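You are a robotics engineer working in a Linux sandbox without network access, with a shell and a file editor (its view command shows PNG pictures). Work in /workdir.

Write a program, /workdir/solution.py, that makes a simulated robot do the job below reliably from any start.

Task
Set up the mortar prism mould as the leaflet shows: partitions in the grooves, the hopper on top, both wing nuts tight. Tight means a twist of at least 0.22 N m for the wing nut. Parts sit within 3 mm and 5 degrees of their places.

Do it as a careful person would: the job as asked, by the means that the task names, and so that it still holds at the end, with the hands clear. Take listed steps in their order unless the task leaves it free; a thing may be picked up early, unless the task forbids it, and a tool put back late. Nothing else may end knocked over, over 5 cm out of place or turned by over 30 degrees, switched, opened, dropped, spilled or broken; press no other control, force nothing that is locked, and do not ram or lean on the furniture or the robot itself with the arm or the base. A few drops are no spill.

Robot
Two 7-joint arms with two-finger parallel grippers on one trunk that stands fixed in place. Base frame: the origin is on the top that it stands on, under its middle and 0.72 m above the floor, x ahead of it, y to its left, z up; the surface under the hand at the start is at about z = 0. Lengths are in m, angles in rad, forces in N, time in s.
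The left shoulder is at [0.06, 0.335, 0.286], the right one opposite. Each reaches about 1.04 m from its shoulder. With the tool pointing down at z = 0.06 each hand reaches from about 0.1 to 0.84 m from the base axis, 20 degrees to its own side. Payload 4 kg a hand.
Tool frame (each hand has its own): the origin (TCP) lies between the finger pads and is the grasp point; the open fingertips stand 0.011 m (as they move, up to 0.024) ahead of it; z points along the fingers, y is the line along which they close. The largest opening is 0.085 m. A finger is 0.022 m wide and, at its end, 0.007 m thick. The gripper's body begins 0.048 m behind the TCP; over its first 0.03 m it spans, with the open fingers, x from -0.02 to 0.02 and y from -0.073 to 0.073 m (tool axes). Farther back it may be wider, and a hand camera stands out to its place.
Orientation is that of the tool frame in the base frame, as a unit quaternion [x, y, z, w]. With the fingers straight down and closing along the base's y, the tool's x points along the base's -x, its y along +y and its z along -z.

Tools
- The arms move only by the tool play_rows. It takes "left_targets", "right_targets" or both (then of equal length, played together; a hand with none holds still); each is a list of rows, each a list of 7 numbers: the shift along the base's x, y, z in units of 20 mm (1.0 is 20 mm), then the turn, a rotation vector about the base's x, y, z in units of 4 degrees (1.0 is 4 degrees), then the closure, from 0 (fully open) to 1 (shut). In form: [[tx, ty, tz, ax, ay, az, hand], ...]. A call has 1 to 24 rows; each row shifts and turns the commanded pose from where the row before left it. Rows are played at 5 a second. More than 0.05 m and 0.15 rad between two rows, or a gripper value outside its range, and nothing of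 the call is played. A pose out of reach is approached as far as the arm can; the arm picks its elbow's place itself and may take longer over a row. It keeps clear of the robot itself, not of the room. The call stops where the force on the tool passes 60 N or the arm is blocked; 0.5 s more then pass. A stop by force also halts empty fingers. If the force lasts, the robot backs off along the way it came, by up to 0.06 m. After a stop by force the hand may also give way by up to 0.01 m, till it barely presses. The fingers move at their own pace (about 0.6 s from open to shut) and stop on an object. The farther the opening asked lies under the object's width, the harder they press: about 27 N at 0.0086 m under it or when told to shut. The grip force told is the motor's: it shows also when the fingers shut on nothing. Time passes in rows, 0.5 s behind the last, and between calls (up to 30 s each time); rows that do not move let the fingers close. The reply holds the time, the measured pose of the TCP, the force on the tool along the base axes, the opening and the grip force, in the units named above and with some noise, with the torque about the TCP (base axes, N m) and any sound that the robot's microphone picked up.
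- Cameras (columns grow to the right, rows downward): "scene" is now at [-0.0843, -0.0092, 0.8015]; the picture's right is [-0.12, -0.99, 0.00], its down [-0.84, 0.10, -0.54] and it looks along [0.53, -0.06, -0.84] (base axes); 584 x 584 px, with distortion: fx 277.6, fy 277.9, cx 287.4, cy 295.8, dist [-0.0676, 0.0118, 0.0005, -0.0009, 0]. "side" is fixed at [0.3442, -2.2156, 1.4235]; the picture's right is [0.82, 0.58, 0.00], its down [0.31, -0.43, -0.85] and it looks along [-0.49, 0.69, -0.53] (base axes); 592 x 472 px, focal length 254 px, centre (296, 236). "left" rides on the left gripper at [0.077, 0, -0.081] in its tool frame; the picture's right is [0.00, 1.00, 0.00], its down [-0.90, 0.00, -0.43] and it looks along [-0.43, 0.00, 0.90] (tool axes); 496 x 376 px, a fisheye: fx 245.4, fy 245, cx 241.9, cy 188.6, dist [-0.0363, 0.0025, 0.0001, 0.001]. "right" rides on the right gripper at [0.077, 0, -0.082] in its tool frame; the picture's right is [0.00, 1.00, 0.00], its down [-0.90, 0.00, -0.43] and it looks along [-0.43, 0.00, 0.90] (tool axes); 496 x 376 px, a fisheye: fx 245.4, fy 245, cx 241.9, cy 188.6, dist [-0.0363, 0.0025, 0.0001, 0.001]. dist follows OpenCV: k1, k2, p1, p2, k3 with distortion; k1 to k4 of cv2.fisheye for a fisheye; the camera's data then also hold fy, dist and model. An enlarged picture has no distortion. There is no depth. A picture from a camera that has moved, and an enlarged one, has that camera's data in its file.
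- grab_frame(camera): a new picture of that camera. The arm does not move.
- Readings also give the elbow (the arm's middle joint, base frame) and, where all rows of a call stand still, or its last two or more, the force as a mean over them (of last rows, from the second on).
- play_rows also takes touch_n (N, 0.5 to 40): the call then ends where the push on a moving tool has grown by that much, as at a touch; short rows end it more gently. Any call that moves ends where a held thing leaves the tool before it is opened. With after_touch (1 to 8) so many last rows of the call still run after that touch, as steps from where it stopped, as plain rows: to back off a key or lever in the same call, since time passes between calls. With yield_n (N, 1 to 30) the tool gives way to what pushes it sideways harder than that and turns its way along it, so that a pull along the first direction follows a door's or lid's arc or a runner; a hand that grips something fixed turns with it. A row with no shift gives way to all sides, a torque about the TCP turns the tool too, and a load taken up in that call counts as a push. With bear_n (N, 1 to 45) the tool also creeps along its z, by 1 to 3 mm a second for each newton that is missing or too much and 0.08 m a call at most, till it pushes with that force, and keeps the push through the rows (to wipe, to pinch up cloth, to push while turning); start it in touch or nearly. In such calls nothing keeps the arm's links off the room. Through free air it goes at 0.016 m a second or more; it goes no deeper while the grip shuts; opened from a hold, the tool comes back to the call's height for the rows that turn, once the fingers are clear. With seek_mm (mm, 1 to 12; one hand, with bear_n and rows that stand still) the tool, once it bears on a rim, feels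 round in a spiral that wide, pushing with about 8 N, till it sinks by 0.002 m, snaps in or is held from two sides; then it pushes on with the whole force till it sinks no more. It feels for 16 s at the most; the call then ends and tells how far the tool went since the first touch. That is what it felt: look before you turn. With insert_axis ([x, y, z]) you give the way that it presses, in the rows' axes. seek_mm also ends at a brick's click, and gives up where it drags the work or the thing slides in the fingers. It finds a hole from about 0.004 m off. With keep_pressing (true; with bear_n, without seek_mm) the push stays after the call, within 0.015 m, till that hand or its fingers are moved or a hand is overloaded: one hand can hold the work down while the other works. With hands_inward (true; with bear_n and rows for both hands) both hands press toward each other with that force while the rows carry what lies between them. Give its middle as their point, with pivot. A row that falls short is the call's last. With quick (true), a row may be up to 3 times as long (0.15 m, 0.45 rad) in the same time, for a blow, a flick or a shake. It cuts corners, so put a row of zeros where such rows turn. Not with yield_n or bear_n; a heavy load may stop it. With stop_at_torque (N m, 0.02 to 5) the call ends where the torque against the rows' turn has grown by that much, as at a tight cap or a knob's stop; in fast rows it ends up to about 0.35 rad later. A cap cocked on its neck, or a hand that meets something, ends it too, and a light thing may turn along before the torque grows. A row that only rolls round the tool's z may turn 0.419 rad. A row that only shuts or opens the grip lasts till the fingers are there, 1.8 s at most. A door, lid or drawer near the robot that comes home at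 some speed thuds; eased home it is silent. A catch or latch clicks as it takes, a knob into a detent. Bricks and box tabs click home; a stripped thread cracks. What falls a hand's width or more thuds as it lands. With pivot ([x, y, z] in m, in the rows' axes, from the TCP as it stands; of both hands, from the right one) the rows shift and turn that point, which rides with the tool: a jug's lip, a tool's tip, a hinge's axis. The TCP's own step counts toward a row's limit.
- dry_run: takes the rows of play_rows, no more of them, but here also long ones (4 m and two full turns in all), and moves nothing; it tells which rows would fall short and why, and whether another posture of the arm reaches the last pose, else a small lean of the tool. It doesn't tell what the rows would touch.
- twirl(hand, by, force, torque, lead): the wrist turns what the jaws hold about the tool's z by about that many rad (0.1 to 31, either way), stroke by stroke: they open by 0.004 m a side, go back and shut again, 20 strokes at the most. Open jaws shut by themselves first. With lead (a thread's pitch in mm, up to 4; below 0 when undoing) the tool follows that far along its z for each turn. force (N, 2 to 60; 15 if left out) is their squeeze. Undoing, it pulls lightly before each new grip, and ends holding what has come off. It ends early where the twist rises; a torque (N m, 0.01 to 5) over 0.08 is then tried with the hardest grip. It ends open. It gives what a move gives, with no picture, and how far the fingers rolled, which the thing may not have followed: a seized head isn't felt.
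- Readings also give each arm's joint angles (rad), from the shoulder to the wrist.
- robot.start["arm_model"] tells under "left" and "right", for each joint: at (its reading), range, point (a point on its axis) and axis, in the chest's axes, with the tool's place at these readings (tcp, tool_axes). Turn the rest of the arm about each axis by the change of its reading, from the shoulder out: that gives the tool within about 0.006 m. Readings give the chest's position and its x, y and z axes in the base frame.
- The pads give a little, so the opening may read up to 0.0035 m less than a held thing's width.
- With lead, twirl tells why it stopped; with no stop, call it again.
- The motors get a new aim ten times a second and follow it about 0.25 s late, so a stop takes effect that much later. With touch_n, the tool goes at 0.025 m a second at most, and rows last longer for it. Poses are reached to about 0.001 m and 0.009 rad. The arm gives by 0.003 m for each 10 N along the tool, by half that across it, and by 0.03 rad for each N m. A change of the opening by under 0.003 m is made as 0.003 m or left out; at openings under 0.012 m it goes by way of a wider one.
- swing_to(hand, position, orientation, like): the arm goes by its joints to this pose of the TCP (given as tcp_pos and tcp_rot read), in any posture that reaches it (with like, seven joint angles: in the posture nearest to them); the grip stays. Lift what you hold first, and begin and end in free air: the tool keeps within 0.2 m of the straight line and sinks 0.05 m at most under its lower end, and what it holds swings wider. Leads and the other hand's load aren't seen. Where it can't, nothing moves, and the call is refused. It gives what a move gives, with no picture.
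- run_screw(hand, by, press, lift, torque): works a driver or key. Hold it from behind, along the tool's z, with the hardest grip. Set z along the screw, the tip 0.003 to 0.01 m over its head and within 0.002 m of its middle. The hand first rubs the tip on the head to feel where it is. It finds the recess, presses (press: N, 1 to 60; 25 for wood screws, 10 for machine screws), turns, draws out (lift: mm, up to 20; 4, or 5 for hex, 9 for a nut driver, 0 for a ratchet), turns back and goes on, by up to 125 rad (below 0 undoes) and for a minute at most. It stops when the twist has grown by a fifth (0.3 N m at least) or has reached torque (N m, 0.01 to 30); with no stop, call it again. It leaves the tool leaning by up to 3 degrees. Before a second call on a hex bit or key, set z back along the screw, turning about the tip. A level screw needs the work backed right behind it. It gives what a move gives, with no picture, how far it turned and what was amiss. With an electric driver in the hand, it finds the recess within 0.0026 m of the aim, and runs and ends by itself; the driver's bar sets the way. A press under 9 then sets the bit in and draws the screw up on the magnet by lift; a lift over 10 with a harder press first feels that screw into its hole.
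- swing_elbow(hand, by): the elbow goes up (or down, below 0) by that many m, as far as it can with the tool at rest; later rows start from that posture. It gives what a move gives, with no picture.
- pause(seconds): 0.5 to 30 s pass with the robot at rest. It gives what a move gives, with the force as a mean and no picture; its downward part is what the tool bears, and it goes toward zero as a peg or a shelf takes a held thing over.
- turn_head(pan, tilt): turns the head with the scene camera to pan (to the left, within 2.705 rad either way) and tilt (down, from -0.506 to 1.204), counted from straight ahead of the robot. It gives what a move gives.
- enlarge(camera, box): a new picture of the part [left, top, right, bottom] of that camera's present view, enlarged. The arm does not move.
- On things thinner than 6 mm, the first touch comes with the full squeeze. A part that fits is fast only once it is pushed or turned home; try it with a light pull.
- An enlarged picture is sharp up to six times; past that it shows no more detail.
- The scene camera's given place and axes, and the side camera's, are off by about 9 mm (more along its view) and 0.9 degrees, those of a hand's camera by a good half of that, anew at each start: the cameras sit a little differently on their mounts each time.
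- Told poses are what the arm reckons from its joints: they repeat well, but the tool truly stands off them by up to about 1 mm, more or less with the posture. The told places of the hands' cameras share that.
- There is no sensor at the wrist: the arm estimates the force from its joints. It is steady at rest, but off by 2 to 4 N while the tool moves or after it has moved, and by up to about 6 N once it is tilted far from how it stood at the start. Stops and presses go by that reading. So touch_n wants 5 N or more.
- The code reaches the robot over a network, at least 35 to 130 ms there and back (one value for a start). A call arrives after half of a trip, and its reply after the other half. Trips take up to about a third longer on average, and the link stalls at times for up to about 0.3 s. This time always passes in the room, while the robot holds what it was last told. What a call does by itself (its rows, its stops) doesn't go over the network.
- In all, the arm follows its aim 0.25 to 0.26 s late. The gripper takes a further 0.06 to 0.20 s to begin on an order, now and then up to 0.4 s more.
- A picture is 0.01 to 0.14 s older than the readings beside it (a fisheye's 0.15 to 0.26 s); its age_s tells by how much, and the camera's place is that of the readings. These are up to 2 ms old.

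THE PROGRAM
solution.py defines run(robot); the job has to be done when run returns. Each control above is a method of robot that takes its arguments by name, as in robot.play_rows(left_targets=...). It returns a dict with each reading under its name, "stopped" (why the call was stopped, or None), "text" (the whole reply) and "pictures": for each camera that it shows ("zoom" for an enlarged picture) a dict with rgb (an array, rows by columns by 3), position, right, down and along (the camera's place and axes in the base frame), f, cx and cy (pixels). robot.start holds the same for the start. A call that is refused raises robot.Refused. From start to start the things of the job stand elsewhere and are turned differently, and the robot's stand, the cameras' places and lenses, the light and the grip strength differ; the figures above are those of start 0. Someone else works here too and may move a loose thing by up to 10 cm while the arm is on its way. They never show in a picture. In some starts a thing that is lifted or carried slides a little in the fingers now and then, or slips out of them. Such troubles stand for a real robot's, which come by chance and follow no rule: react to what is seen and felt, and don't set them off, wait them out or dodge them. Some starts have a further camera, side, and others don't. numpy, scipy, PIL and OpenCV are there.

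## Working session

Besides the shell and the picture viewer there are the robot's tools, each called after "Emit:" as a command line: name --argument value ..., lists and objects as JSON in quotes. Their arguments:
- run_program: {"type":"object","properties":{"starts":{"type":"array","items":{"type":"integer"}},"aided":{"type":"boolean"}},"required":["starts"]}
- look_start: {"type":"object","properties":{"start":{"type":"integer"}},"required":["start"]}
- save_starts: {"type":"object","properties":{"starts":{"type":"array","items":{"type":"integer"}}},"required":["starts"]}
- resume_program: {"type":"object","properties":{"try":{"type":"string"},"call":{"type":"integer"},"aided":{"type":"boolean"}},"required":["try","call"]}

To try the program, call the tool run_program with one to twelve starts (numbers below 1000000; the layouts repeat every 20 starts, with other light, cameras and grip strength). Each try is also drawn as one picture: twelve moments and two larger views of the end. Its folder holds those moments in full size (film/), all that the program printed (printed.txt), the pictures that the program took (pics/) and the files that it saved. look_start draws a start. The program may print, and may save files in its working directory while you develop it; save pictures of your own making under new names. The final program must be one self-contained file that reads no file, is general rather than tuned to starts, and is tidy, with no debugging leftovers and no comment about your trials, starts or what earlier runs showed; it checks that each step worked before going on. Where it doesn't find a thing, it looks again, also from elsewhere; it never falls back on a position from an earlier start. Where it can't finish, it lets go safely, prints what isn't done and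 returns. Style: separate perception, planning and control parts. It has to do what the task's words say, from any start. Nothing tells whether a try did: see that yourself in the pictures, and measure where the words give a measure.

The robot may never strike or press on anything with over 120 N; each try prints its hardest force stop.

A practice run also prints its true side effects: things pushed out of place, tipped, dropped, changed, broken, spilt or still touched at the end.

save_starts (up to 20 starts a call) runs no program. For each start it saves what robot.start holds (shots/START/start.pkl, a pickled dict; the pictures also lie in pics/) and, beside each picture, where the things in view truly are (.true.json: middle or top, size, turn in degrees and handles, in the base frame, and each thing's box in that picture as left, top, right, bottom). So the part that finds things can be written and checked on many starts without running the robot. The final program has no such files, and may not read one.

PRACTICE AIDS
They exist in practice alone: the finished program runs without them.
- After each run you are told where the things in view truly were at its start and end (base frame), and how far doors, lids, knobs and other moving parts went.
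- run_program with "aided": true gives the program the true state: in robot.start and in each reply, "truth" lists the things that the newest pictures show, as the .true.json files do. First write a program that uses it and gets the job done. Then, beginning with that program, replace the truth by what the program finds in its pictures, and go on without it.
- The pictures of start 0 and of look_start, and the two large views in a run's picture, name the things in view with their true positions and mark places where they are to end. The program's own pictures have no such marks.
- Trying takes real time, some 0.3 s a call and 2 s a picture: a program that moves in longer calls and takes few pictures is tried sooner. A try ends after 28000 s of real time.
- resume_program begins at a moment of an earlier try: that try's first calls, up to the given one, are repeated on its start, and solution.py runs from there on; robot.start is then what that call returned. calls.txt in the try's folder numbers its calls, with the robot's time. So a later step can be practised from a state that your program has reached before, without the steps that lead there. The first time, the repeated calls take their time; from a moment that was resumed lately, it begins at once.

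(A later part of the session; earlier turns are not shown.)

```bash
cd /workdir/dev; cat src/w_skills.py
```

```text
# ======================================================================
# Control: handling the parts
# ======================================================================

TOUCH, PUSH, SHOVE = 9, 10, 15
HOVER_HIGH, HOVER_LOW = 0.045, 0.012
TIGHT, SNUG, MOST_STROKES, CLEAR_OF_WINGS = 0.45, 2 * MM, 18, NUT_SPAN + 0.012
SEATED, THREADED, DEEP_IN_GROOVES = 2.5 * MM, 2.2 * MM, 0.012
PAD_FRICTION = 0.58
JAW_PLAY = 0.55  # how far the jaws can turn on a nut's hub till they meet its wings
GIVE = 0.15 * MM  # how far the arm gives sideways for each newton
AIM_OFFSETS = 0.7 * MM * np.array([(0, 0), (0, 0), (1, 1), (-1, -1), (1, -1), (-1, 1)])


def turned_since(start, tool):
    """How far a tool that points down has turned clockwise, within a stroke."""
    return wrap(yaw_of(start) - yaw_of(tool) - STROKE / 2) + STROKE / 2


class Fitter(Cell):
    """Takes parts, lays them down and sets them into the mould."""

    def side_views(self, arm, plate):
        """From one place a plate's height and lean hardly show, so the hand swings aside about it, if it has room, and back."""
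        start, router = arm.pose, self.router(arm)
        for angle in (0.4, -0.4, 0.25, -0.25):
            poses = straight(start, lifted(plate.frame @ turn(X, angle) @ inverse(plate.frame) @ start, 0.01))
            if router.hand_gap(poses).min() > TRAVEL_CLEARANCE and router.follows(arm.joints, poses) is not None:
                arm.play(poses)
                arm.rest(1)
                view = arm.look(plate.points, margin=25)
                arm.move(start)
                return [view]
        return []

    def inspect(self, arm, thing):
        """The thing as the hand's camera shows it from close by."""
        views = self.side_views(arm, thing) if thing.kind in THICKNESS else []
        arm.rest(1)
        found = recognise([*views, arm.look(thing.points, margin=25)], thing, self.scene.obstacles(thing))
        self.scene.replace(thing)
        if not found:
            raise Lost(f"the {thing.kind.name} is not where it was seen")
        self.scene.things = [other for other in self.scene.things if overlap(other, found.solids.grown(2 * MM)) < 0.2] + [found]
        return found

    def look_closer(self, thing):
        """Inspect a thing from above, or from nearer the middle of the bench, where the least of it is hidden."""
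        arm = min(self.arms, key=lambda arm: np.linalg.norm(arm.kinematics.shoulder - thing.place))
        self.park(arm.other)
        solids, router = self.scene.obstacles(thing), self.router(arm)
        inward = unit((self.scene.base.place + 0.1 * X - thing.place) * (1, 1, 0))
        goals = [downward(*thing.place + height * Z + aside * inward, yaw)
                 for height, aside in ((0.14, 0), (0.19, 0), (0.16, 0.07), (0.19, 0.12)) for yaw in np.arange(8) * np.pi / 4]
        goals = [T for T in goals if router.hand_gap([T])[0] > TRAVEL_CLEARANCE and len(router.postures(T))]
        goals.sort(key=lambda T: solids.hide(thing.points, (T @ arm.lens_in_tool)[:3, 3]).mean() + distance(T, thing.frame))
        self.go(arm, goals[:10])
        return self.inspect(arm, thing)

    def line_up(self, plan, choose):
        """Bring the hand before the thing, and plan anew for what it sees there till the plan holds."""
        arm = plan.arm
        self.park(arm.other)
        self.ease(arm)
        for _ in range(3):
            arm.set_opening(plan.pick.opening)
            self.go(arm, [backed(plan.pick.tool)], [plan.pick.tool])
            thing = self.inspect(arm, plan.thing)
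            plan = choose(thing, [arm]) if thing.kind is plan.thing.kind else None
            if not plan or distance(backed(plan.pick.tool), arm.pose) < 0.015 > angle_between(plan.pick.tool, arm.pose) / 20:
                break
        return plan

    def grasp(self, plan):
        """Bring the jaws round the thing and close them. They may stop short, if that leaves a hold."""
        arm, stance, grip, thing = plan.arm, plan.pick, plan.grip, plan.thing
        flat = thing.rest.name == "flat"

        def shortfall():
            return (inverse(arm.pose) @ stance.tool)[2, 3]

        stopped = arm.move(backed(stance.tool, 0.008), 0.008, touch_n=TOUCH) or arm.move(stance.tool, 0.004, touch_n=TOUCH)
        if not stopped and distance(arm.pose, stance.tool) > 5 * MM:
            self.release(arm, stance)
            raise Blocked(f"the {arm.side} arm does not get to the {thing.kind.name}")
        if flat and not stopped:  # the fingertips feel for what the plate lies on
            stopped = arm.move(backed(stance.tool, -8 * MM), 0.003, touch_n=TOUCH) or arm.move(stance.tool)
            say('   felt for it',round(shortfall()*1e3,1),arm.force,arm.pose[2,3])
        if stopped and thing.kind in THICKNESS and not grip.across and shortfall() < grip.bite - 6 * MM:
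            arm.set_opening(0)  # this rights a plate that leans
            arm.set_opening(grip.width + 5 * MM)
            stopped = arm.move(stance.tool, 0.004, touch_n=TOUCH)
        if stopped and shortfall() < grip.bite - (2 * MM if grip.across or thing.kind in SMALL_PARTS else 9 * MM):
            advance = tip_ahead(grip.width) - tip_ahead(arm.opening)  # the fingertips go ahead as they close
            stopped = arm.move(backed(arm.pose, advance + (-1.5 if flat else 1.5) * MM))
        if stopped:
            self.release(arm, stance)
            raise Jammed(f"the jaws do not get round the {thing.kind.name}")
        self.close_on(arm, thing, grip, stance)

    def close_on(self, arm, thing, grip, stance):
        """Shut the jaws on a thing; on a plate's edges in two steps, lest a finger that misses let the other push it far."""
        for opening in (grip.width - 0.01, 0) if grip.across and thing.kind in THICKNESS else (0,):
            arm.set_opening(opening)
            excess = arm.opening - grip.width
            say('   edges',round(excess*1e3,1),arm.force,arm.pose[2,3]) if opening else 0
            if not -5 * MM < excess < 3 * MM:
                self.release(arm, stance)
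                raise (Jammed if excess > 0 else Lost)(f"the jaws do not close on the {thing.kind.name} as planned")
        arm.held = Held(thing.kind, grip, inverse(grip.tool))
        self.scene.replace(thing)

    def take_hold(self, plan):
        plan.arm.set_opening(plan.pick.opening)
        self.go(plan.arm, [backed(plan.pick.tool)], [plan.pick.tool])
        self.grasp(plan)

    def lift_out(self, arm, stance, thing):
        way = backed if thing.kind in SMALL_PARTS else lifted
        if arm.move(way(stance.tool, 0.02), 0.005, touch_n=17) or arm.move(way(stance.tool)):
            arm.move(stance.tool, 0.004, touch_n=TOUCH)
            self.release(arm, stance)
            self.scene.replace(None, thing)
            raise Jammed(f"the {thing.kind.name} does not come free")

    @staticmethod
    def draw_up(arm):
        """Raise the end of a jammed plate till it is free, by a long, steady pull, no harder than the pads can hold."""
        start, idle, most = arm.pose, arm.force, PAD_FRICTION * arm.reading("grasp_force")
        for _ in range(100):
            load = arm.force - idle
            if most + load[2] > 0:
                arm.move(moved(arm.pose, (*GIVE * load[:2], np.clip((most + load[2]) / 3, 1.2, 4) * MM)))
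            resists = idle[2] - arm.force[2] > 0.6 * most
            if resists:
                arm.order("pause", seconds=20)
            say('   pull',round(distance(start,arm.pose)*1e3,1),arm.force-idle,round(most,1))
            if distance(start, arm.pose) > (0.065 if resists else 0.04):
                return

    def slide_to(self, arm, plate, grip):
        """Lead the open jaws along a plate to a grip; they may drag it a little. Returns the plate as it stands then."""
        for _ in range(3):
            poses = straight(arm.pose, plate.pose @ grip.tool, step=0.005)
            if self.router(arm).follows(arm.joints, poses) is None:
                break
            arm.play(poses, touch_n=TOUCH)
            arm.rest(2)
            seen = recognise([arm.look(plate.points, margin=40)], plate, self.scene.obstacles()) or plate
            along, aside, _ = (inverse(plate.frame) @ seen.frame)[:3, 3]
            say('   slid',round(along*1e3,1),round(aside*1e3,1),six(inverse(plate.pose@grip.tool)@arm.pose))
            if abs(along) > 0.055 or abs(aside) > 0.01:
                break
            plate = askew(plate.kind, plate.pose @ shift(along))
            if abs((inverse(plate.pose) @ arm.pose @ inverse(grip.tool))[0, 3]) < 6 * MM:
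                break
        return plate

    def work_loose(self, plan):
        """Free a plate, which the arm holds by an end, from what jams it. The jaws stay round it, lest it topple."""
        arm, grip = plan.arm, plan.grip
        self.draw_up(arm)
        arm.move(lifted(plan.pick.tool, -0.02), 0.004, touch_n=SHOVE)
        say('   lowered end',six(arm.pose),arm.force)
        middle = Grip(shift(-grip.contact[0, 3]) @ grip.contact, grip.bite, grip.width)
        plate = askew(plan.thing.kind, flat_pose(*arm.part[:2, 3], RACK_HEIGHT + 0.016, yaw_of(arm.part)))
        arm.held = None
        arm.set_opening(grip.width + 3 * MM)
        arm.move(lifted(arm.pose, min((plate.pose @ middle.tool - arm.pose)[2, 3], 0)), 0.005, touch_n=TOUCH)
        arm.set_opening(grip.width + 8 * MM)
        plate = self.slide_to(arm, plate, middle)
        stance = Stance(arm.pose, plan.pick.opening, backed)
        self.close_on(arm, plate, middle, stance)
        self.lift_out(arm, stance, plate)
        self.refit(arm, jolted=True)

    def refit(self, arm, points=(), jolted=False):
        """Look at the held part, and at further points, and note how the part sits in the jaws.

        A partition shows little but its top edge, so its end under the camera is looked at closely too.
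        """
        arm.rest(2)
        kind = arm.held.kind
        views = [arm.look(np.vstack([apply(arm.part, kind.shape.points), *points]))]
        if kind is PARTITION:
            ends = apply(arm.part, lattice([-0.076, 0.076], [0], [-PLATE_HEIGHT / 2, PLATE_HEIGHT / 2]))
            views.append(arm.look(ends[[np.linalg.norm(ends - views[0].eye, axis=1).argmin()]]))
        fit = fit_held(views, kind, arm.part, arm.pose, self.scene.obstacles(), jolted)
        if fit.support > 0.4:
            arm.held.in_tool = inverse(arm.pose) @ fit.pose
        return [view.hiding(kind.shape.solids.at(arm.part)) for view in views]

    def release(self, arm, stance):
        arm.held = None
        arm.set_opening(stance.opening)
        arm.move(stance.way(arm.pose, 0.012), 0.004)
        arm.move(stance.way(arm.pose, APPROACH - 0.012))

    def carry(self, arm, part, then):
        """Bring the held part to that pose."""
        if arm.held.kind in SMALL_PARTS and self.scene.steps[0][0].thing:
            for place in self.scene.way_round(arm.part[:3, 3], part[:3, 3]):
                with contextlib.suppress(Blocked):
                    self.go(arm, [arm.tool_for(pose(place + height * Z, part[:3, :3])) for height in (0.1, 0.14)])
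        self.go(arm, [arm.tool_for(part)], then)

    def lay_down(self, plan):
        arm, goal = plan.arm, plan.place.tool @ inverse(plan.grip.tool)
        self.carry(arm, lifted(goal, HOVER_HIGH), [arm.tool_for(goal)])
        self.refit(arm)
        if not arm.move(arm.tool_for(lifted(goal, 0.006)), 0.008, touch_n=TOUCH):
            arm.move(arm.tool_for(lifted(goal, -0.001)), 0.002, touch_n=6)
        say('  down',six(arm.pose),arm.force,arm.opening)
        self.release(arm, plan.place)
        truth(self.link,plan.result.kind.name,plan.result.pose)
        self.scene.replace(None, plan.result)

    def let_go(self, arm):
        """Put away what the hand holds; where that cannot be done, lower it onto what is below and open."""
        if not arm.held:
            return
        plans = Planner(self.scene, [arm]).putting_away(arm, askew(arm.held.kind, arm.part), arm.held.grip)
        for plan in itertools.islice(plans, 0, 12, 3):
            try:
                return self.lay_down(plan)
            except Setback:
                if not arm.held:
                    raise
        stance = Stance(arm.pose, arm.opening + 0.012, lifted)
        arm.held = None
        arm.move(lifted(arm.pose, 0.02 - arm.pose[2, 3]), 0.005, touch_n=TOUCH)
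        self.release(arm, stance)
        raise Lost("a part had to be let go")

    def hand_over(self, giver):
        """Pass a plate that is held by its edges to the other hand, which takes it by its faces."""
        taker, planner = giver.other, Planner(self.scene, self.arms)
        offers = list(itertools.islice(planner.offers(giver), 2))
        self.go(giver, offers)
        for look in (True, False):
            plan = planner.taking_over(giver, giver.pose, giver.links())
            if not plan:
                raise Setback("the other hand cannot take the plate over")
            taker.set_opening(plan.pick.opening)
            self.go(taker, [backed(plan.pick.tool)])
            say('  offer',giver.side,six(giver.pose),giver.joints.round(1),taker.joints.round(1),six(plan.grip.tool))
            if look:
                taker.rest(1)
                view = taker.look(apply(giver.part, giver.held.kind.shape.points))
                fit = fit_offered(view, giver.held.kind, giver.part, gripper_solids(giver.opening).at(giver.pose))
                if fit.support < 0.4:
                    raise Setback("the plate does not show in the hand that offers it")
                giver.held.in_tool = inverse(giver.pose) @ fit.pose
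        self.grasp(plan)
        say('  taken',six(inverse(plan.pick.tool)@taker.pose),taker.force,giver.force)
        self.release(giver, Stance(giver.pose, PLATE_HEIGHT + 0.012, backed))
        self.park(giver)

    @staticmethod
    def lead_into_grooves(arm, entry):
        """Dip a partition's far end and nose it into its groove; then let the near end down, wagging it."""
        far = -np.sign(arm.pose[:3, 0] @ entry[:3, 0])
        corner = shift(far * PARTITION_SIZE[0] / 2, 0, -PLATE_HEIGHT / 2)

        def tool(ahead, aside, depth, dip, wag):
            there = shift(far * ahead * MM, aside * MM, -depth * MM) @ turn(Z, wag * DEG) @ turn(Y, far * dip * DEG)
            return arm.tool_for(entry @ corner @ there @ inverse(corner))

        waves = np.sin(np.arange(1, 21) * np.pi / 4)
        arm.play([tool(-6, 0, depth, dip, 0) for depth, dip in ((-3, 0), (-3, 0), (1, 1.6), (6, 3.3), (6, 3.3))]
                 + [tool(ahead, 2 * wave, 6, 3.3, 0) for ahead, wave in zip(np.linspace(-3, 2, 16), waves)])
        say('   nosed',six(inverse(entry)@arm.part),arm.force,arm.reading('moment'))
        arm.play([tool(2, 0, 6, dip, 0.9 * wave) for dip, wave in zip(np.linspace(2.2, 0, 20), waves)] + [tool(0, 0, 8, 0, 0)] * 2)

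    def lower_into(self, arm, slot, goal, offset):
        """Aim by pictures of both the part and the mould, and lower the part. Returns the goal as they show it."""
        kind, views = slot.kind, []
        target = [apply(lifted(goal, by), kind.shape.points) for by in (0, -0.05 * (kind is NUT))]
        for height in (HOVER_HIGH, HOVER_LOW):
            arm.move(arm.tool_for(lifted(goal, slot.depth + height)))
            views = self.refit(arm, target) + views * (kind in SMALL_PARTS)
        frame = fit_mould(views, self.scene, arm.base_frame, kind)
        seen = frame @ inverse(arm.base_frame) @ goal
        goal = seen @ shift(*offset)
        if kind is PARTITION:
            self.lead_into_grooves(arm, lifted(goal, slot.depth))
            say('   felt',six(inverse(lifted(goal, slot.depth))@arm.part),arm.force,arm.reading('moment')); truth(self.link,'partition',arm.part)
        else:
            arm.move(arm.tool_for(lifted(goal, slot.depth + 0.003)))

        def press_down():
            """Lower the part for as long as it sinks; the rubbing of a groove can feel like a touch."""
            for _ in range(5):
                before = arm.part[2, 3]
                arm.move(lifted(arm.pose, goal[2, 3] - before - 0.004), 0.004, touch_n=7)
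                if arm.part[2, 3] < goal[2, 3] + SEATED or before - arm.part[2, 3] < 1.5 * MM:
                    break
            return arm.part[2, 3] - goal[2, 3]

        if SEATED < press_down() < slot.depth + 0.004 and kind is not PARTITION:
            say('   seek from', round((arm.part[2, 3] - goal[2, 3])*1e3,1))
            arm.rest(2, bear_n=PUSH, seek_mm=3, insert_axis=[0, 0, -1])
            press_down()
        return seen

    def start_thread(self, arm, seat):
        """Give the held nut its first half turn. Returns whether it has taken the thread; if not, it is turned back."""
        axis, start = pose(arm.part[:3, 3]), arm.pose

        def turning(first, last):
            return [axis @ turn(Z, -angle) @ inverse(axis) @ start for angle in np.linspace(first, last, 25)[1:]]

        arm.play(turning(0, STROKE), stop_at_torque=0.3)
        arm.move(lifted(arm.pose, seat[2, 3] - arm.part[2, 3]), 0.002, touch_n=7)
        say('started',six(inverse(pose(seat[:3,3]))@arm.part),arm.opening,arm.force,arm.reading('moment'))
        if arm.part[2, 3] < seat[2, 3] + THREADED:
            return True
        arm.play(turning(turned_since(start, arm.pose), 0))
        return False

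    def push_home(self, arm, seat):
        """Push the held partition down, if both its ends are in their grooves. Returns whether they are."""
        highest = arm.part[2, 3] - seat[2, 3]
        if DEEP_IN_GROOVES < highest < PLATE_HEIGHT - 0.01:
            self.refit(arm, jolted=True)
            say('   stuck',six(inverse(seat)@arm.part))
            highest = arm.part[2, 3] + abs(arm.part[2, 0]) * PARTITION_SIZE[0] / 2 - seat[2, 3]
        if highest > PLATE_HEIGHT - 0.01:
            return False
        if highest > DEEP_IN_GROOVES:  # it wedges unless it is level
            arm.move(arm.tool_for(arm.part @ turn(Y, np.arctan(arm.part[2, 0] / arm.part[2, 2]))), touch_n=SHOVE)
        arm.move(lifted(arm.pose, seat[2, 3] - arm.part[2, 3] - 0.004), 0.004, touch_n=SHOVE)
        say('   pushed',six(inverse(seat)@arm.part),arm.force)
        return True

    def insert(self, arm, slot, goal):
        """Set the held part into its slot. A partition that misses its grooves swings, and has to be grasped anew."""
        kind, goal = slot.kind, arm.base_frame @ inverse(self.scene.base.frame) @ goal
        tool = arm.tool_for(goal)
        self.carry(arm, lifted(goal, slot.depth + HOVER_HIGH), [tool, *stroke(tool) * (kind is NUT)])
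        for offset in AIM_OFFSETS[:1 if kind is PARTITION else None]:
            seat = self.lower_into(arm, slot, goal, offset)
            if (self.push_home(arm, seat) if kind is PARTITION
                    else arm.part[2, 3] < seat[2, 3] + SEATED and (kind is not NUT or self.start_thread(arm, seat))):
                return
            arm.move(lifted(arm.pose, seat[2, 3] + slot.depth + HOVER_HIGH - arm.part[2, 3]), 0.01)
            self.refit(arm, jolted=True)
        raise Setback(f"the {kind.name} does not go in")

    def confirm(self, arm, slot, part):
        """Look at a part that was let go in its slot, and note it there if it sits right. Returns its pose as seen."""
        scene = self.scene
        arm.rest(1)
        views = [arm.look(apply(part, slot.kind.shape.points), margin=25)]
        seat = arm.base_frame @ inverse(scene.base.frame) @ scene.seat(slot)
        guesses = [flat_pose(*seat[:2, 3], part[2, 3] if slot.kind is NUT else seat[2, 3], yaw_of(part)), part]
        if slot.kind is NUT:
            guesses += [guesses[0] @ turn(Z, yaw * DEG) for yaw in range(-90, 90, 15)]
        slot.thing = None
        slot.thing, seen = find_seated(views, scene, arm.base_frame, slot, guesses)
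        if not slot.thing:
            raise Lost(f"the {slot.kind.name} does not sit right")
        return seen

    @staticmethod
    def pull_tight(arm, start):
        """Turn the nut in the jaws by half a turn at the most, trying the twist wherever it rises. Is it tight?"""
        idle = arm.twist
        for _ in range(12):
            stopped = arm.roll(STROKE - turned_since(start, arm.pose), 0.13, stop_at_torque=0.3)
            for _ in range(8 if stopped else 0):
                arm.roll(0.025)
                say('   twist',round(turned_since(start,arm.pose)/DEG,1),arm.opening,arm.twist,idle)
                if min(arm.twist, arm.twist - idle) > TIGHT:
                    return True
            if turned_since(start, arm.pose) > STROKE - 0.1:
                break
        return False

    def turn_down(self, arm, tool, free, most):
        """Turn a nut by half turns, the `free` ones briskly; the jaws stay at one height, and the nut sinks between them.

        Returns the angle turned, and whether the nut is tight.
        """
        total, tight = 0.0, False
        for count in range(most):
            if count:
                arm.set_opening(CLEAR_OF_WINGS)
                arm.free_elbow()
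                arm.roll(-turned_since(tool, arm.pose), 0.32)
                arm.free_elbow()
                if distance(tool, arm.pose) > 0.8 * MM or angle_between(tool, arm.pose) > 0.03:
                    arm.move(tool)
            arm.set_opening(0)
            if count < free:
                arm.roll(STROKE, stop_at_torque=TIGHT)
            else:
                tight = self.pull_tight(arm, tool)
            turned = turned_since(tool, arm.pose)
            say('stroke',count,free,tool[:3,3]*1e3,round(turned/DEG),arm.opening,arm.force,arm.reading('moment'))
            total += turned
            if tight or turned < STROKE - 0.1:
                break
        return total, tight

    def screw_down(self, plan, partner):
        """Run a nut down its stud and tighten it.

        A nut that bears alone would lever the hopper up, so it stops short of its sleeve till its partner is down too.
        """
        arm, slot, tool = plan.arm, plan.slot, plan.pick.tool
        self.park(arm.other)
        arm.set_opening(CLEAR_OF_WINGS)
        self.go(arm, [backed(tool)], [tool, *stroke(tool)])
        nut = self.confirm(arm, slot, arm.base_frame @ inverse(self.scene.base.frame) @ slot.thing.pose)
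        tool = min((flat_pose(*nut[:2, 3], SLEEVE_TOP, yaw_of(nut) + yaw) @ plan.grip.tool for yaw in (0, np.pi)),
                   key=lambda T: angle_between(T, tool))
        stance = Stance(tool, CLEAR_OF_WINGS, lifted)
        if arm.move(backed(tool, 0.03)) or arm.move(tool, 0.005, touch_n=TOUCH):
            self.release(arm, stance)
            raise Lost("the jaws do not get round the wing nut")
        free = int((slot.gap - 0.6 * MM) / (PITCH * STROKE / (2 * np.pi)))
        turned, tight = self.turn_down(arm, tool, free, MOST_STROKES if partner.gap < SNUG else free)
        partner.tight &= turned < JAW_PLAY + 0.35
        nut = arm.pose @ inverse(plan.grip.tool)
        self.release(arm, stance)
        self.confirm(arm, slot, nut)
        truth(self.link,'nut');truth(self.link,'sleeve')
        slot.tight = tight and slot.gap < SNUG
        if tight and not slot.tight:
            raise Setback("a wing nut binds above its sleeve")

    def shove(self, plan):
        """Push a thing along the bench, for as long as it slides easily. It has to be found anew after that."""
        arm, start = plan.arm, plan.pick.tool
        arm.set_opening(0)
        self.go(arm, [backed(start)], [start, plan.place.tool])
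        if arm.move(start, 0.005, touch_n=TOUCH):
            arm.move(backed(arm.pose, 2 * MM))
        if arm.pose[2, 3] - start[2, 3] < np.ptp(plan.thing.points[:, 2]) - 4 * MM:
            arm.move(lifted(plan.place.tool, arm.pose[2, 3] - start[2, 3]), 0.005, touch_n=SHOVE)
            arm.move(moved(arm.pose, -0.004 * unit(plan.place.tool[:3, 3] - start[:3, 3])))
        self.release(arm, plan.place)
        raise Lost(f"the {plan.thing.kind.name} had to be pushed out of a tight place")

    def perform(self, plan):
        arm = plan.arm
        if not plan.grip:
            return self.shove(plan)
        self.take_hold(plan)
        self.lift_out(arm, plan.pick, plan.thing)
        if not plan.place:
            return self.hand_over(arm)
        if not plan.slot:
            return self.lay_down(plan)
        self.insert(arm, plan.slot, plan.place.tool @ inverse(plan.grip.tool))
        part = arm.part
        self.release(arm, plan.place)
        self.confirm(arm, plan.slot, part)
```

```bash
cd /workdir/dev; cat src/y_job.py src/v_survey.py
```

```text
# ======================================================================
# The job
# ======================================================================

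MOST_MOVES, MOST_SETBACKS_IN_A_ROW = 120, 10


class Job:
    """Follows the leaflet step by step, and takes up a step again where it went wrong."""

    def __init__(self, robot):
        self.fitter = Fitter(robot)
        self.scene, self.arms = self.fitter.scene, self.fitter.arms
        self.surveyed = False

    @contextlib.contextmanager
    def attempting(self, plan):
        """Note a plan that goes wrong, so that another is preferred next time."""
        try:
            yield
        except Setback:
            self.scene.failures.append(plan)
            self.scene.mishaps += [plan.thing.place, plan.arm.pose[:3, 3]]
            raise

    def closer_looks(self, things):
        """Each of the things as a closer look shows it, if a hand can get there."""
        for thing in things:
            with contextlib.suppress(Blocked):
                yield self.fitter.look_closer(thing)

    def move(self, things, choose):
        plan = choose(things, self.arms)
        if not plan:
            self.scene.mishaps += [thing.place for thing in (self.scene.base, *things)]
            plan = next(filter(None, (choose([thing], self.arms) for thing in self.closer_looks(things))), None)
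        if not plan:
            raise Lost("no part for this step can be found and taken")
        with self.attempting(plan):
            plan = self.fitter.line_up(plan, lambda thing, arms: choose([thing], arms))
            try:
                if plan:
                    self.fitter.perform(plan)
            except Jammed:
                if not self.loosen(plan.thing):
                    raise

    def loosen(self, thing):
        """Take a plate that is jammed or hemmed in by an end, and work it loose. Returns whether an end could be taken."""
        for plan in Planner(self.scene, self.arms).loosenings(thing):
            with contextlib.suppress(Jammed):
                self.fitter.park(plan.arm.other)
                self.fitter.take_hold(plan)
            if plan.arm.held:
                self.fitter.work_loose(plan)
                return True
        return False

    def onward(self, things, arms):
        """The next move toward a slot. Parts that have fallen go first, unless they have thwarted several plans."""
        planner = Planner(self.scene, arms)
        fallen = [thing for thing in things if (fallen_plate(thing) or thing.ground > RACK_HEIGHT)
                  and sum(distance(plan.thing.frame, thing.frame) < 0.04 for plan in self.scene.failures) < 4]
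        return (planner.next_move(fallen, self.arms)
                or planner.next_move([thing for thing in things if thing not in fallen], self.arms))

    def aside(self, things, arms):
        return Planner(self.scene, arms).next_move(things, self.arms, early=True)

    def clear_the_way(self):
        """Small parts that the finished mould would wall in are first laid where they can be taken."""
        due = self.scene.open_slots()[0].kind
        for thing in [thing for thing in self.scene.things if thing.kind in SMALL_PARTS and thing.kind is not due]:
            if not Planner(self.scene.when_due(thing.kind), self.arms).graspable(thing, 2.5) and self.aside([thing], self.arms):
                self.move([thing], self.aside)

    def tighten(self):
        """Work on the higher of the nuts that are not tight."""
        slot = max(self.scene.open_slots(), key=lambda slot: slot.gap)
        plan = Planner(self.scene, self.arms).tightening(slot)
        if not plan:
            raise Lost("no way is found to turn a wing nut")
        with self.attempting(plan):
            self.fitter.screw_down(plan, next(other for other in self.scene.steps[-1] if other is not slot))

    def advance(self):
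        """Make one move toward the leaflet's next step."""
        if not self.scene.base:
            return self.fitter.first_look()
        for arm in self.arms:
            if arm.held:
                self.scene.mishaps.append(arm.pose[:3, 3])
                return self.fitter.let_go(arm)
        if not self.surveyed:
            self.fitter.survey()
            self.surveyed = True
            return self.clear_the_way()
        if all(slot.thing for slot in self.scene.slots):
            return self.tighten()
        kind = self.scene.open_slots()[0].kind
        return self.move([thing for thing in self.scene.things if thing.kind is kind], self.onward)

    def work(self):
        setbacks = 0
        for _ in range(MOST_MOVES):
            done = sum(slot.done for slot in self.scene.slots)
            try:
                self.advance()
            except Setback as setback:
                say('SETBACK', repr(setback))
                print(f"Setback: {setback}.")
                self.surveyed &= not isinstance(setback, Lost)
                setbacks += 1
            if sum(slot.done for slot in self.scene.slots) > done:
                setbacks = 0
            if not self.scene.open_slots() or setbacks >= MOST_SETBACKS_IN_A_ROW:
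                return

    def withdraw(self):
        for step, arm in itertools.product((self.fitter.let_go, self.fitter.park), self.arms) if self.scene.base else ():
            with contextlib.suppress(Setback):
                step(arm)

    def report(self):
        missing = [f"{slot.kind.name} not {'tight' if slot.thing else 'in place'}" for slot in self.scene.slots if not slot.done]
        print(f"Not done: {', '.join(missing)}." if missing else "The mould is set up and both wing nuts are tight.")


def run(robot):
    job = Job(robot)
    job.work()
    job.withdraw()
    job.report()


# ======================================================================
# Control: travelling and surveying
# ======================================================================

PARK_OFFSET = 0.4
VANTAGES = ((0.0, 0.28), (0.07, 0.24), (0.03, 0.2))


def downward(x, y, z, yaw):
    """The tool pointing down; at yaw 0 its camera is on the side of the base's +x."""
    return flat_pose(x, y, z, yaw) @ DOWN


class Cell:
    """The two arms and the scene that they work in."""

    def __init__(self, robot):
        self.link, self.scene = Link(robot), Scene()
        self.left, self.right = self.arms = Arm(self.link, "left"), Arm(self.link, "right")
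        self.left.other, self.right.other = self.right, self.left
        self.vantages = itertools.cycle(VANTAGES)

    def router(self, arm):
        return Router(arm.kinematics, BENCH + self.scene.obstacles(), arm.other.body(), arm.hand())

    def ease(self, arm):
        """Swing the elbow back where it has wandered to an awkward place."""
        joints = self.router(arm).easier_posture(arm.joints, arm.pose)
        if joints is not None:
            say('  ease',arm.joints.round(1))
            with contextlib.suppress(Refused):
                arm.swing(arm.pose, joints)

    def go(self, arm, goals, then=()):
        """Travel to one of the goals, from which the arm can go on through `then`."""
        router = self.router(arm)

        def still_clear(poses):
            return router.follows(arm.joints, poses) is not None

        def swing(T, joints):
            try:
                return arm.swing(T, joints)
            except Refused:
                say('   refused',arm.joints.round(1),joints.round(1))
                router.futile.append(np.array([arm.joints, joints]))
                return False

        def make_room():
            """Try what may open a route. Returns whether there was anything left to try."""
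            if arm.free_elbow():
                return True
            way_out = router.way_out(arm.joints, arm.pose)
            say('   narrow or way out',bool(way_out))
            if way_out:
                arm.travel(way_out, still_clear)
            return bool(way_out) or router.narrow()

        for _ in range(12):
            route = router.best_route(arm.joints, arm.pose, goals, then)
            if not route and make_room():
                continue
            if not route:
                break
            predicted(router, arm, route)
            if (arm.travel(route.before, still_clear) and all(swing(*ends) for ends in route.swings)
                    and arm.travel(route.after, still_clear)):
                if router.follows(arm.joints, [arm.pose], then) is not None:
                    predicted(router, arm)
                    return
                router.futile.append(np.array([arm.joints] * 2))
            say('   replan', arm.joints)
        raise Blocked(f"the {arm.side} arm finds no clear way")

    def hover(self, arm, x, y, z, yaw):
        """Bring the tool to about that place, pointing down, and let it come to rest."""
        inward = -np.sign(y - self.scene.base.place[1])
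        self.go(arm, [downward(x + dx, y + inward * dy, z, yaw + turned * DEG)
                      for dy in (0, 0.04, 0.08) for dx in (0, 0.05) for turned in (0, -15, 15, -30, 30)])
        arm.rest(1)

    def park(self, arm):
        """Take the arm well aside of the base plate."""
        x, y, _ = self.scene.base.place
        aside = np.sign(arm.kinematics.shoulder[1])
        if aside * (arm.pose[1, 3] - y) < PARK_OFFSET - 0.09 or arm.pose[2, 3] < 0.23:
            self.hover(arm, x, y + aside * PARK_OFFSET, 0.28, 0)
        self.ease(arm)
        arm.parked_body = arm.body()

    def first_look(self):
        """Find the walls and the base plate, roughly, in the pictures of the start; failing that, with the head turned."""
        pictures = self.link.robot.start["pictures"]
        views, robot = [arm.view(pictures[arm.side]) for arm in self.arms], self.left.body() + self.right.body()
        for pan in (None, 0.3, -0.4, 0.7):
            if pan:
                self.link.call("turn_head", pan=pan, tilt=1.0)
                pictures = self.link.call("grab_frame", camera="scene")["pictures"]
            views.append(View(pictures["scene"], Mount(), None, robot))
            bases = [poses[0] for view in views for poses in find_by_colour(view, BASE)]
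            if bases:
                base = max(bases, key=lambda thing: thing.score)
                base.frame = flat_pose(*base.place, wrap(yaw_of(base.frame), np.pi))
                self.scene.base = base
                return self.scene.map_room(BenchMap(views), 0.01)
        raise Setback("the base plate is not found")

    def calibrate(self, arm):
        """Fit the camera's mount, and the base plate, to three close views of the plate."""
        base, views = self.scene.base, []
        for yaw in (np.pi, np.pi / 2, 0):
            self.hover(arm, *base.place[:2], 0.19, yaw)
            views.append(arm.look(base.points, margin=20))
        found = [poses[0] for view in views for poses in find_by_colour(view, BASE) if poses[0].score > 0.85]
        if found:
            yaw = np.mean([wrap(yaw_of(thing.frame), np.pi) for thing in found])
            base.frame = flat_pose(*np.mean([thing.place for thing in found], axis=0), yaw)
        for reach in (0.008, 0.003):
            base = base.fitted(views, reach, mount=arm.mount)
        if base.score < 0.5:
            raise Setback("the base plate does not show clearly")
        self.scene.base, arm.base_frame = base, base.frame

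    def note_seated(self, arm, views):
        """Note the parts that sit in their slots already, as one may that slipped out of the jaws over it."""
        scene = self.scene
        for step in scene.steps:
            for slot in (slot for slot in step if not slot.thing):
                seat = arm.base_frame @ inverse(scene.base.frame) @ scene.seat(slot)
                guesses = [seat] if slot.kind is not NUT else [
                    lifted(seat, -share * NUT_TRAVEL) @ turn(Z, yaw * DEG) for share in (0, 0.5, 1) for yaw in range(0, 180, 20)]
                slot.thing, _ = find_seated(views, scene, arm.base_frame, slot, guesses)
            if not all(slot.thing for slot in step):
                return

    def survey(self):
        """Look over the whole bench with both hands' cameras, from other places each time, and list the loose parts."""
        scene, views, close = self.scene, [], {arm: [] for arm in self.arms}
        ahead, height = next(self.vantages)
        for arm, steps in ((self.right, (-0.38, -0.19, 0)), (self.left, (0.4, 0.2, 0))):
            self.park(arm.other)
            for yaw, order in ((np.pi, steps), (0, steps[::-1])):
                for step in order:
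                    self.hover(arm, scene.base.place[0] + ahead, scene.base.place[1] + step, height, yaw)
                    views.append(arm.look_around())
                    if step == 0 and arm.base_frame is not None:
                        close[arm].append(arm.look(scene.base.points))
                if arm.base_frame is None:
                    self.calibrate(arm)
        self.park(self.left)
        self.note_seated(self.left, close[self.left])
        bench = BenchMap(views)
        if not len(scene.spots):
            scene.map_room(bench, 0.005)
        plates = [thing for thing in scene.things if thing.kind in THICKNESS]
        unmoved = [plate for plate in plates if still_there(views, plate)]
        scene.mishaps += [plate.place for plate in plates if plate not in unmoved]
        scene.things = find_parts(views, scene.base, scene.fixed(), scene.wanted(), scene.mishaps, unmoved)
        scene.spots, scene.elbow_room = bench.elbow_room(union(t.solids for t in scene.things if t.kind.colour))
```

```bash
cd /workdir/dev; cat src/q_route.py src/p_kin.py
```

```text
JOINT_MARGIN = 0.12
LINK_CLEARANCE, TRAVEL_CLEARANCE, NARROW = 0.015, 0.012, 0.4
TRUNK = box(-0.16, 0.05, -0.05, 0.05, 0, 0.9)


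def least_gap(solids, centres, radii):
    """For each row of sphere centres, the least distance of its spheres to the solids."""
    middle = (centres.min(axis=1) + centres.max(axis=1)) / 2
    extent = (np.linalg.norm(centres - middle[:, None], axis=2) + radii).max(axis=1)
    near = solids.gaps(middle) < extent + 0.05
    least = np.full(len(centres), 0.05)
    for i in np.flatnonzero(near.any(axis=1)):
        rows = near[i]
        gaps = solids.only([i]).gaps(centres[rows].reshape(-1, 3)).reshape(rows.sum(), -1) - radii
        least[rows] = np.minimum(least[rows], gaps.min(axis=1))
    return least


def carried(body, poses):
    """The body's sphere centres at each of the poses."""
    poses = np.asarray(poses)
    return body.centres @ poses[:, :3, :3].transpose(0, 2, 1) + poses[:, None, :3, 3]


def body_gap(solids, body, poses):
    return least_gap(solids, carried(body, poses), body.radii)


def sphere_gap(centres, radii, others, other_radii):
    between = np.linalg.norm(centres[:, :, None] - others[..., None, :, :], axis=3)
    return (between - radii[:, None] - other_radii).min(axis=(1, 2))


def link_spheres(kinematics, q):
    """Sphere centres along upper arm, forearm and wrist for rows of joint angles, and their radii."""
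    tools, points, _ = kinematics.forward(q)
    shoulder, elbow, wrist, flange = points[:, 1], points[:, 3], points[:, 5], points[:, 6]
    chain = [shoulder + s * (elbow - shoulder) for s in np.linspace(0.3, 1, 7)]
    chain += [elbow + s * (wrist - elbow) for s in np.linspace(0.2, 1, 7)]
    chain += [wrist + s * (flange - wrist) for s in np.linspace(0.3, 0.95, 4)]
    radii = [0.052] * 5 + [0.06, 0.072, 0.058] + [0.05] * 5 + [0.058] + [0.048] * 4
    return np.stack(chain, axis=1), np.array(radii), tools


def straight(A, B, extra_turn=0.0, step=0.04, turn_step=0.13):
    """Tool poses from A to B; the roll about the tool's z is changed by extra_turn."""
    axis = np.cross(A[:3, 2], B[:3, 2])
    lean = unit(axis) * np.arctan2(np.linalg.norm(axis), A[:3, 2] @ B[:3, 2])
    rest = (Rotation.from_rotvec(lean).as_matrix() @ A[:3, :3]).T @ B[:3, :3]
    roll = np.arctan2(rest[1, 0], rest[0, 0]) + extra_turn
    if distance(A, B) < 1e-4 and np.linalg.norm(lean) < 1e-3:
        turn_step *= 2.5
    n = int(np.ceil(max(distance(A, B) / step, np.hypot(roll, np.linalg.norm(lean)) / turn_step, 1e-3)))
    shares = np.arange(1, n + 1)[:, None] / n
    poses = np.tile(np.eye(4), (n, 1, 1))
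    poses[:, :3, 3] = A[:3, 3] + shares * (B[:3, 3] - A[:3, 3])
    poses[:, :3, :3] = (Rotation.from_rotvec(shares * lean).as_matrix() @ A[:3, :3]
                        @ Rotation.from_rotvec(shares * roll * Z).as_matrix())
    return list(poses)


def through(poses, step=0.04):
    return [T for A, B in zip(poses, poses[1:]) for T in straight(A, B, step=step)]


class Route:
    """Tool poses to follow, with swings by the joints (each to a pose and a posture) between two stretches."""

    def __init__(self, before, swings=(), after=()):
        self.before, self.swings, self.after = list(before), list(swings), list(after)

    def __len__(self):
        return len(self.before) + len(self.after) + 20 * len(self.swings)


def raised(T, height, x=None, y=None):
    return pose([T[0, 3] if x is None else x, T[1, 3] if y is None else y, max(T[2, 3], height)], T[:3, :3])


class Router:
    """Finds postures and routes for one arm among fixed solids and the other arm."""

    def __init__(self, kinematics, solids, other_arm, body):
        self.kinematics, self.other_arm, self.body = kinematics, other_arm, body
        self.link_room, self.hand_room = LINK_CLEARANCE, TRAVEL_CLEARANCE
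        self.futile = []
        x, y, z = kinematics.shoulder
        self.inward = -np.sign(y)
        self.column = cylinder(x, y, 0.05, 0, z + 0.06)
        self.solids = solids + TRUNK + cylinder(x, -y, 0.052, 0, z + 0.06)

    def narrow(self):
        """Make do with less clearance from now on. Returns whether that is a change."""
        ample = self.link_room == LINK_CLEARANCE
        self.link_room, self.hand_room = NARROW * LINK_CLEARANCE, NARROW * TRAVEL_CLEARANCE
        return ample

    def link_gap(self, q):
        """How far the arm's links are from everything, and the hand from the robot itself."""
        centres, radii, tools = link_spheres(self.kinematics, q)
        hand = carried(Spheres(self.body.centres[::4], self.body.radii[::4]), tools), self.body.radii[::4]
        other = self.other_arm.centres, self.other_arm.radii
        return np.min([least_gap(self.solids, centres, radii),
                       least_gap(self.column, centres[:, 10:], radii[10:]) + 0.01,
                       sphere_gap(centres, radii, *other), sphere_gap(*hand, *other) + 0.008,
                       sphere_gap(*hand, centres[:, :7], radii[:7])], axis=0)

    def hand_gap(self, poses):
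        return body_gap(self.solids + self.column, self.body, poses)

    def trace(self, q, poses):
        """The joint angles along tool poses, for each row of q, and whether the arm can follow."""
        trail, able = [], np.ones(len(q), bool)
        floor = np.minimum(JOINT_MARGIN, self.kinematics.margin(q) - 0.01)
        for T in poses:
            before = q
            q, error = self.kinematics.settle(q, T, 2)
            able &= (error < 0.002) & (self.kinematics.margin(q) > floor) & (np.abs(q - before).max(axis=1) < 0.45)
            trail.append(q)
            if not able.any():
                break
        return np.stack(trail, axis=1), able

    def awkwardness(self, q):
        """Least for an elbow that is high and inward, with shoulder and wrist bent the usual way."""
        elbow = self.kinematics.forward(q)[1][:, 3]
        return -3 * elbow[:, 2] - self.inward * elbow[:, 1] + 0.8 * (q[:, 1] < 0) + 0.8 * (q[:, 5] < 0)

    def postures(self, T, then=()):
        """Clear postures at T from which the tool can go on through `then`, the best first."""
        q = self.kinematics.postures(T, np.linspace(-1.5, 1.5, 21))
        q = q[self.kinematics.margin(q) > JOINT_MARGIN + 0.04]
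        if not len(q):
            return q
        trail, able = self.trace(q, [T] + through([T, *then]))
        q, trail = q[able], trail[able]
        if not len(q):
            return q
        ends = trail[:, [0, trail.shape[1] // 2, -1]]
        gap = self.link_gap(ends.reshape(-1, 7)).reshape(len(q), -1).min(axis=1)
        order = np.argsort(self.awkwardness(q) - 20 * gap - 2 * np.minimum(self.kinematics.margin(trail).min(axis=1), 0.6))
        return q[order[gap[order] > self.link_room + 0.003]]

    def follows(self, q, poses, then=()):
        """The joint angles at the last pose, if the links stay clear all the way and through `then`."""
        trail, able = self.trace(q[None], poses + through([poses[-1], *then]))
        if not able[0]:
            return None
        gaps = self.link_gap(np.vstack([q, trail[0]]))
        return trail[0, len(poses) - 1] if gaps.min() > min(self.link_room, gaps[0] - MM) else None

    def can_swing(self, first, last, clear):
        """Whether a swing between two postures keeps near the straight line, level and clear."""
        if any(np.abs([first, last] - ends)[:, :4].max() < 0.7 for ends in self.futile):
            return False
        swing = np.linspace(first, last, 30)
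        tools = self.kinematics.forward(swing)[0]
        stray = tools[:, :3, 3] - np.linspace(tools[0, :3, 3], tools[-1, :3, 3], 30)
        if (np.linalg.norm(stray, axis=1).max() > (0.1 if self.futile else 0.17)
                or tools[:, 2, 3].min() < tools[[0, -1], 2, 3].min() - 0.04
                or tools[:, 2, 2].max() > tools[[0, -1], 2, 2].max() + 0.3):
            return False
        gaps = self.link_gap(swing)
        return gaps.min() > min(self.link_room, gaps[0] - MM) and clear(tools)

    def easier_posture(self, q, T):
        """A much less awkward posture for the same tool pose, to which the arm can swing; or None."""
        limit = self.awkwardness(q[None])[0] - 0.35
        return next((other for other in self.postures(T)[:8] if self.awkwardness(other[None])[0] < limit
                     and self.can_swing(q, other, lambda tools: self.hand_gap(tools).min() > 2 * TRAVEL_CLEARANCE)), None)

    @staticmethod
    def unbending(q):
        """The postures by which a wrist that is bent backward straightens, rolls by half a turn, and bends the usual way."""
        rolled = q - np.pi * np.sign(q) * (0, 0, 0, 0, 1, 0, 1)
        postures = np.array([q, rolled, rolled])
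        postures[:, 5] *= (0.1, -0.1, -1)
        return postures[:3 * (q[5] < 0)]

    def swing_chain(self, first, lasts, hubs, clear):
        """A short chain of swings from `first` to one of `lasts`, by way of the hubs; None if none is found."""
        nodes = np.vstack([first, lasts, *hubs])
        apart = np.linalg.norm((nodes[:, None] - nodes) * (1, 1, 1, 1, 0.7, 0.7, 0.3), axis=2)
        left = apart[:, 1:len(lasts) + 1].min(axis=1)
        queue, done = [(0.0, 0.0, [0])], set()
        for _ in range(1500):
            while queue and queue[0][2][-1] in done:
                heapq.heappop(queue)
            if not queue:
                break
            _, cost, chain = heapq.heappop(queue)
            if len(chain) > 1 and not self.can_swing(*nodes[chain[-2:]], clear):
                continue
            if 0 < chain[-1] <= len(lasts):
                return nodes[chain[1:]]
            done.add(chain[-1])
            for node, step in enumerate(0.5 + apart[chain[-1]] ** 2):
                heapq.heappush(queue, (cost + step + 2 * left[node], cost + step, chain + [node]))
        return None

    def route(self, q, start, goal, then=(), swings=0):
        """A clear route from the present pose to the goal, with no swing, one or several; or None."""
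        ends = self.hand_gap([start, goal])
        if ends[1] < 0:
            return None
        limits = np.minimum(ends - MM, self.hand_room)

        def clear(poses):
            away = np.linalg.norm(np.array(poses)[:, None, :3, 3] - [start[:3, 3], goal[:3, 3]], axis=2)
            return (self.hand_gap(poses) > np.minimum((limits + 0.05 * away).min(axis=1), self.hand_room)).all()

        def distinct(poses):
            return poses[:1] + [B for A, B in zip(poses, poses[1:]) if distance(A, B) > MM]

        def legs(A, B):
            lift, drop = raised(start, A[2, 3]), raised(goal, B[2, 3])
            return through(distinct([start, lift, A]), 0.03), through(distinct([B, drop, goal]), 0.03)

        mid_y = self.kinematics.shoulder[1] + 0.2 * self.inward
        stations = [(start, goal)] + [(raised(start, h), raised(goal, h)) for h in (0.15, 0.2, 0.3)]
        stations += [(raised(start, h, x, y), raised(goal, h, x, y))
                     for h in (0.2, 0.3) for x, y in ((0.36, None), (0.38, mid_y), (0.45, mid_y))]
        for A, B in stations if not swings else ():
            out, back = legs(A, B)
            roll = rotation_between(A, B) @ A[:3, 2]
            for extra in (0.0, -2 * np.pi * np.sign(roll)):
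                poses = out + straight(A, B, extra) + back
                if clear(poses) and self.follows(q, poses, then) is not None:
                    return Route(poses)

        arrivals = self.postures(goal, then) if swings else ()
        for A, B in (stations[2:] if swings == 1 else stations[:4]) if len(arrivals) else ():
            out, back = legs(A, B)
            first = self.follows(q, out) if out else q
            if first is None or not clear(out + [B] + back):
                continue
            trail, able = self.trace(arrivals[:12], [goal] + back[::-1] + [B])
            lasts = [last for last in trail[able, -1] if self.follows(last, [B] + back, then) is not None]
            if not lasts or min(A[2, 3], B[2, 3]) < 0.12:
                continue
            turned = [turn(Z, yaw) @ A for yaw in np.arange(6) * np.pi / 3]
            hubs = [A, B] + [raised(T, 0.28, 0.42, y) for T in turned for y in (mid_y, mid_y + 0.2 * self.inward)]
            hubs = [self.unbending(first)] + [self.postures(T)[::3] for T in hubs] if swings > 1 else []
            chain = self.swing_chain(first, lasts, hubs, clear)
            if chain is not None:
                return Route(out, zip([*self.kinematics.forward(chain)[0][:-1], B], chain), back)
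        return None

    def way_out(self, q, start):
        """A short move that takes the hand clear of what it stands close to, or the joints off their limits; or None."""
        def freedom(poses, joints):
            return np.minimum(self.hand_gap(poses) / self.hand_room, 1.5).mean() + min(4 * self.kinematics.margin(joints[None])[0], 2.5)

        best, least = (freedom([start], q) + 0.15, None), min(self.hand_gap([start])[0], self.hand_room)
        for bearing, (out, up) in itertools.product(np.arange(12) * np.pi / 6, ((0.04, 0.02), (0.07, 0.04), (0.05, 0))):
            poses = straight(start, moved(start, turn(Z, bearing)[:3, :3] @ (out, 0, up)), step=0.01)
            joints = self.follows(q, poses) if self.hand_gap(poses).min() > least - 0.2 * MM else None
            if joints is not None and freedom(poses, joints) > best[0]:
                best = freedom(poses, joints), poses
        return best[1]

    def best_route(self, q, start, goals, then):
        """A route to one of the goals: an early one, by a short way, if possible without a swing."""
        for swings in (0, 1, 2):
            best = None
            for rank, goal in enumerate(goals):
                if best and best[0] < 2 * rank + len(straight(start, goal)):
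                    continue
                route = self.route(q, start, goal, then, swings)
                if route and (not best or 2 * rank + len(route) < best[0]):
                    best = 2 * rank + len(route), route
            if best:
                return best[1]
        return None


# ======================================================================
# Planning: the arms' kinematics, clearances and routes
# ======================================================================


class Kinematics:
    """One 7-joint arm, from the robot's own account of its joints."""

    def __init__(self, model, chest):
        self.at = np.array(model["at"])
        self.limits = np.array(model["range"])
        self.points = apply(chest, model["point"])
        self.axes = unit(np.array(model["axis"]) @ chest[:3, :3].T)
        tool = Rotation.from_matrix(np.array(model["tool_axes"]).T).as_matrix()
        self.tool = chest @ pose(model["tcp"], tool)
        upright, points, axes = (a[0] for a in self.forward(np.zeros((1, 7))))
        self.signs = np.sign(axes[:, 1] + axes[:, 2])
        self.shoulder = np.array([points[0, 0], points[0, 1], points[1, 2]])
        self.upper = points[3, 2] - points[1, 2]
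        self.fore = points[5, 2] - points[3, 2]
        self.hand = upright[2, 3] - points[5, 2]
        self.upright = upright[:3, :3]

    def forward(self, q):
        """Tool poses, joint points and joint axes for rows of joint angles."""
        n = len(q)
        R, t = np.tile(np.eye(3), (n, 1, 1)), np.zeros((n, 3))
        points, axes = np.empty((n, 7, 3)), np.empty((n, 7, 3))
        for j in range(7):
            points[:, j] = R @ self.points[j] + t
            axes[:, j] = R @ self.axes[j]
            K = np.cross(np.eye(3), self.axes[j])
            angle = (q[:, j] - self.at[j])[:, None, None]
            R = R @ (np.eye(3) + np.sin(angle) * K + (1 - np.cos(angle)) * (K @ K))
            t = points[:, j] - R @ self.points[j]
        T = np.tile(np.eye(4), (n, 1, 1))
        T[:, :3, :3] = R @ self.tool[:3, :3]
        T[:, :3, 3] = R @ self.tool[:3, 3] + t
        return T, points, axes

    def settle(self, q, T, steps=4):
        """The least change of the joints q that brings the tool to T, and the error left."""
        q = np.array(q, float)
        for step in range(steps + 1):
            now, points, axes = self.forward(q)
            spin = Rotation.from_matrix(T[..., :3, :3] @ now[:, :3, :3].transpose(0, 2, 1))
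            error = np.hstack([T[..., :3, 3] - now[:, :3, 3], spin.as_rotvec()])
            if step == steps:
                return q, np.linalg.norm(error, axis=1)
            J = np.concatenate([np.cross(axes, now[:, None, :3, 3] - points), axes], axis=2)
            gram = J.transpose(0, 2, 1) @ J + 1e-4 * np.eye(6)
            q += (J @ np.linalg.solve(gram, error[..., None]))[..., 0]

    def margin(self, q):
        """How far the joints are from their nearest limit."""
        return np.minimum(q - self.limits[:, 0], self.limits[:, 1] - q).min(axis=-1)

    def postures(self, T, swivels):
        """Joint angles that reach T with the elbow swung that far from its highest place."""
        to_wrist = T[:3, 3] - self.hand * T[:3, 2] - self.shoulder
        reach = np.linalg.norm(to_wrist)
        bend = (reach ** 2 - self.upper ** 2 - self.fore ** 2) / (2 * self.upper * self.fore)
        if abs(bend) > 0.985:
            return np.empty((0, 7))
        way = to_wrist / reach
        up = unit(Z - way[2] * way)
        along = (reach ** 2 + self.upper ** 2 - self.fore ** 2) / (2 * reach)
        out = np.cos(swivels)[:, None] * up + np.sin(swivels)[:, None] * np.cross(way, up)
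        elbow = along * way + np.sqrt(self.upper ** 2 - along ** 2) * out
        upper, fore = unit(elbow), unit(to_wrist - elbow)
        hinge = unit(np.cross(upper, fore))
        first = np.stack([np.cross(hinge, upper), hinge, upper], axis=2)
        second = np.stack([np.cross(hinge, fore), hinge, fore], axis=2)
        last = second.transpose(0, 2, 1) @ T[:3, :3] @ self.upright.T

        def angles(R, side):
            return np.stack([np.arctan2(side * R[:, 1, 2], side * R[:, 0, 2]),
                             side * np.arccos(np.clip(R[:, 2, 2], -1, 1)),
                             np.arctan2(side * R[:, 2, 1], -side * R[:, 2, 0])], axis=1)

        elbows = np.full((len(swivels), 1), np.arccos(bend))
        q = np.vstack([np.hstack([angles(first, side), elbows, angles(last, 1)]) for side in (1, -1)]) * self.signs
        q = q[self.margin(q) > 0]
        if not len(q):
            return q
        q, error = self.settle(q, T, 3)
        return q[(error < 0.001) & (self.margin(q) > 0)]
```

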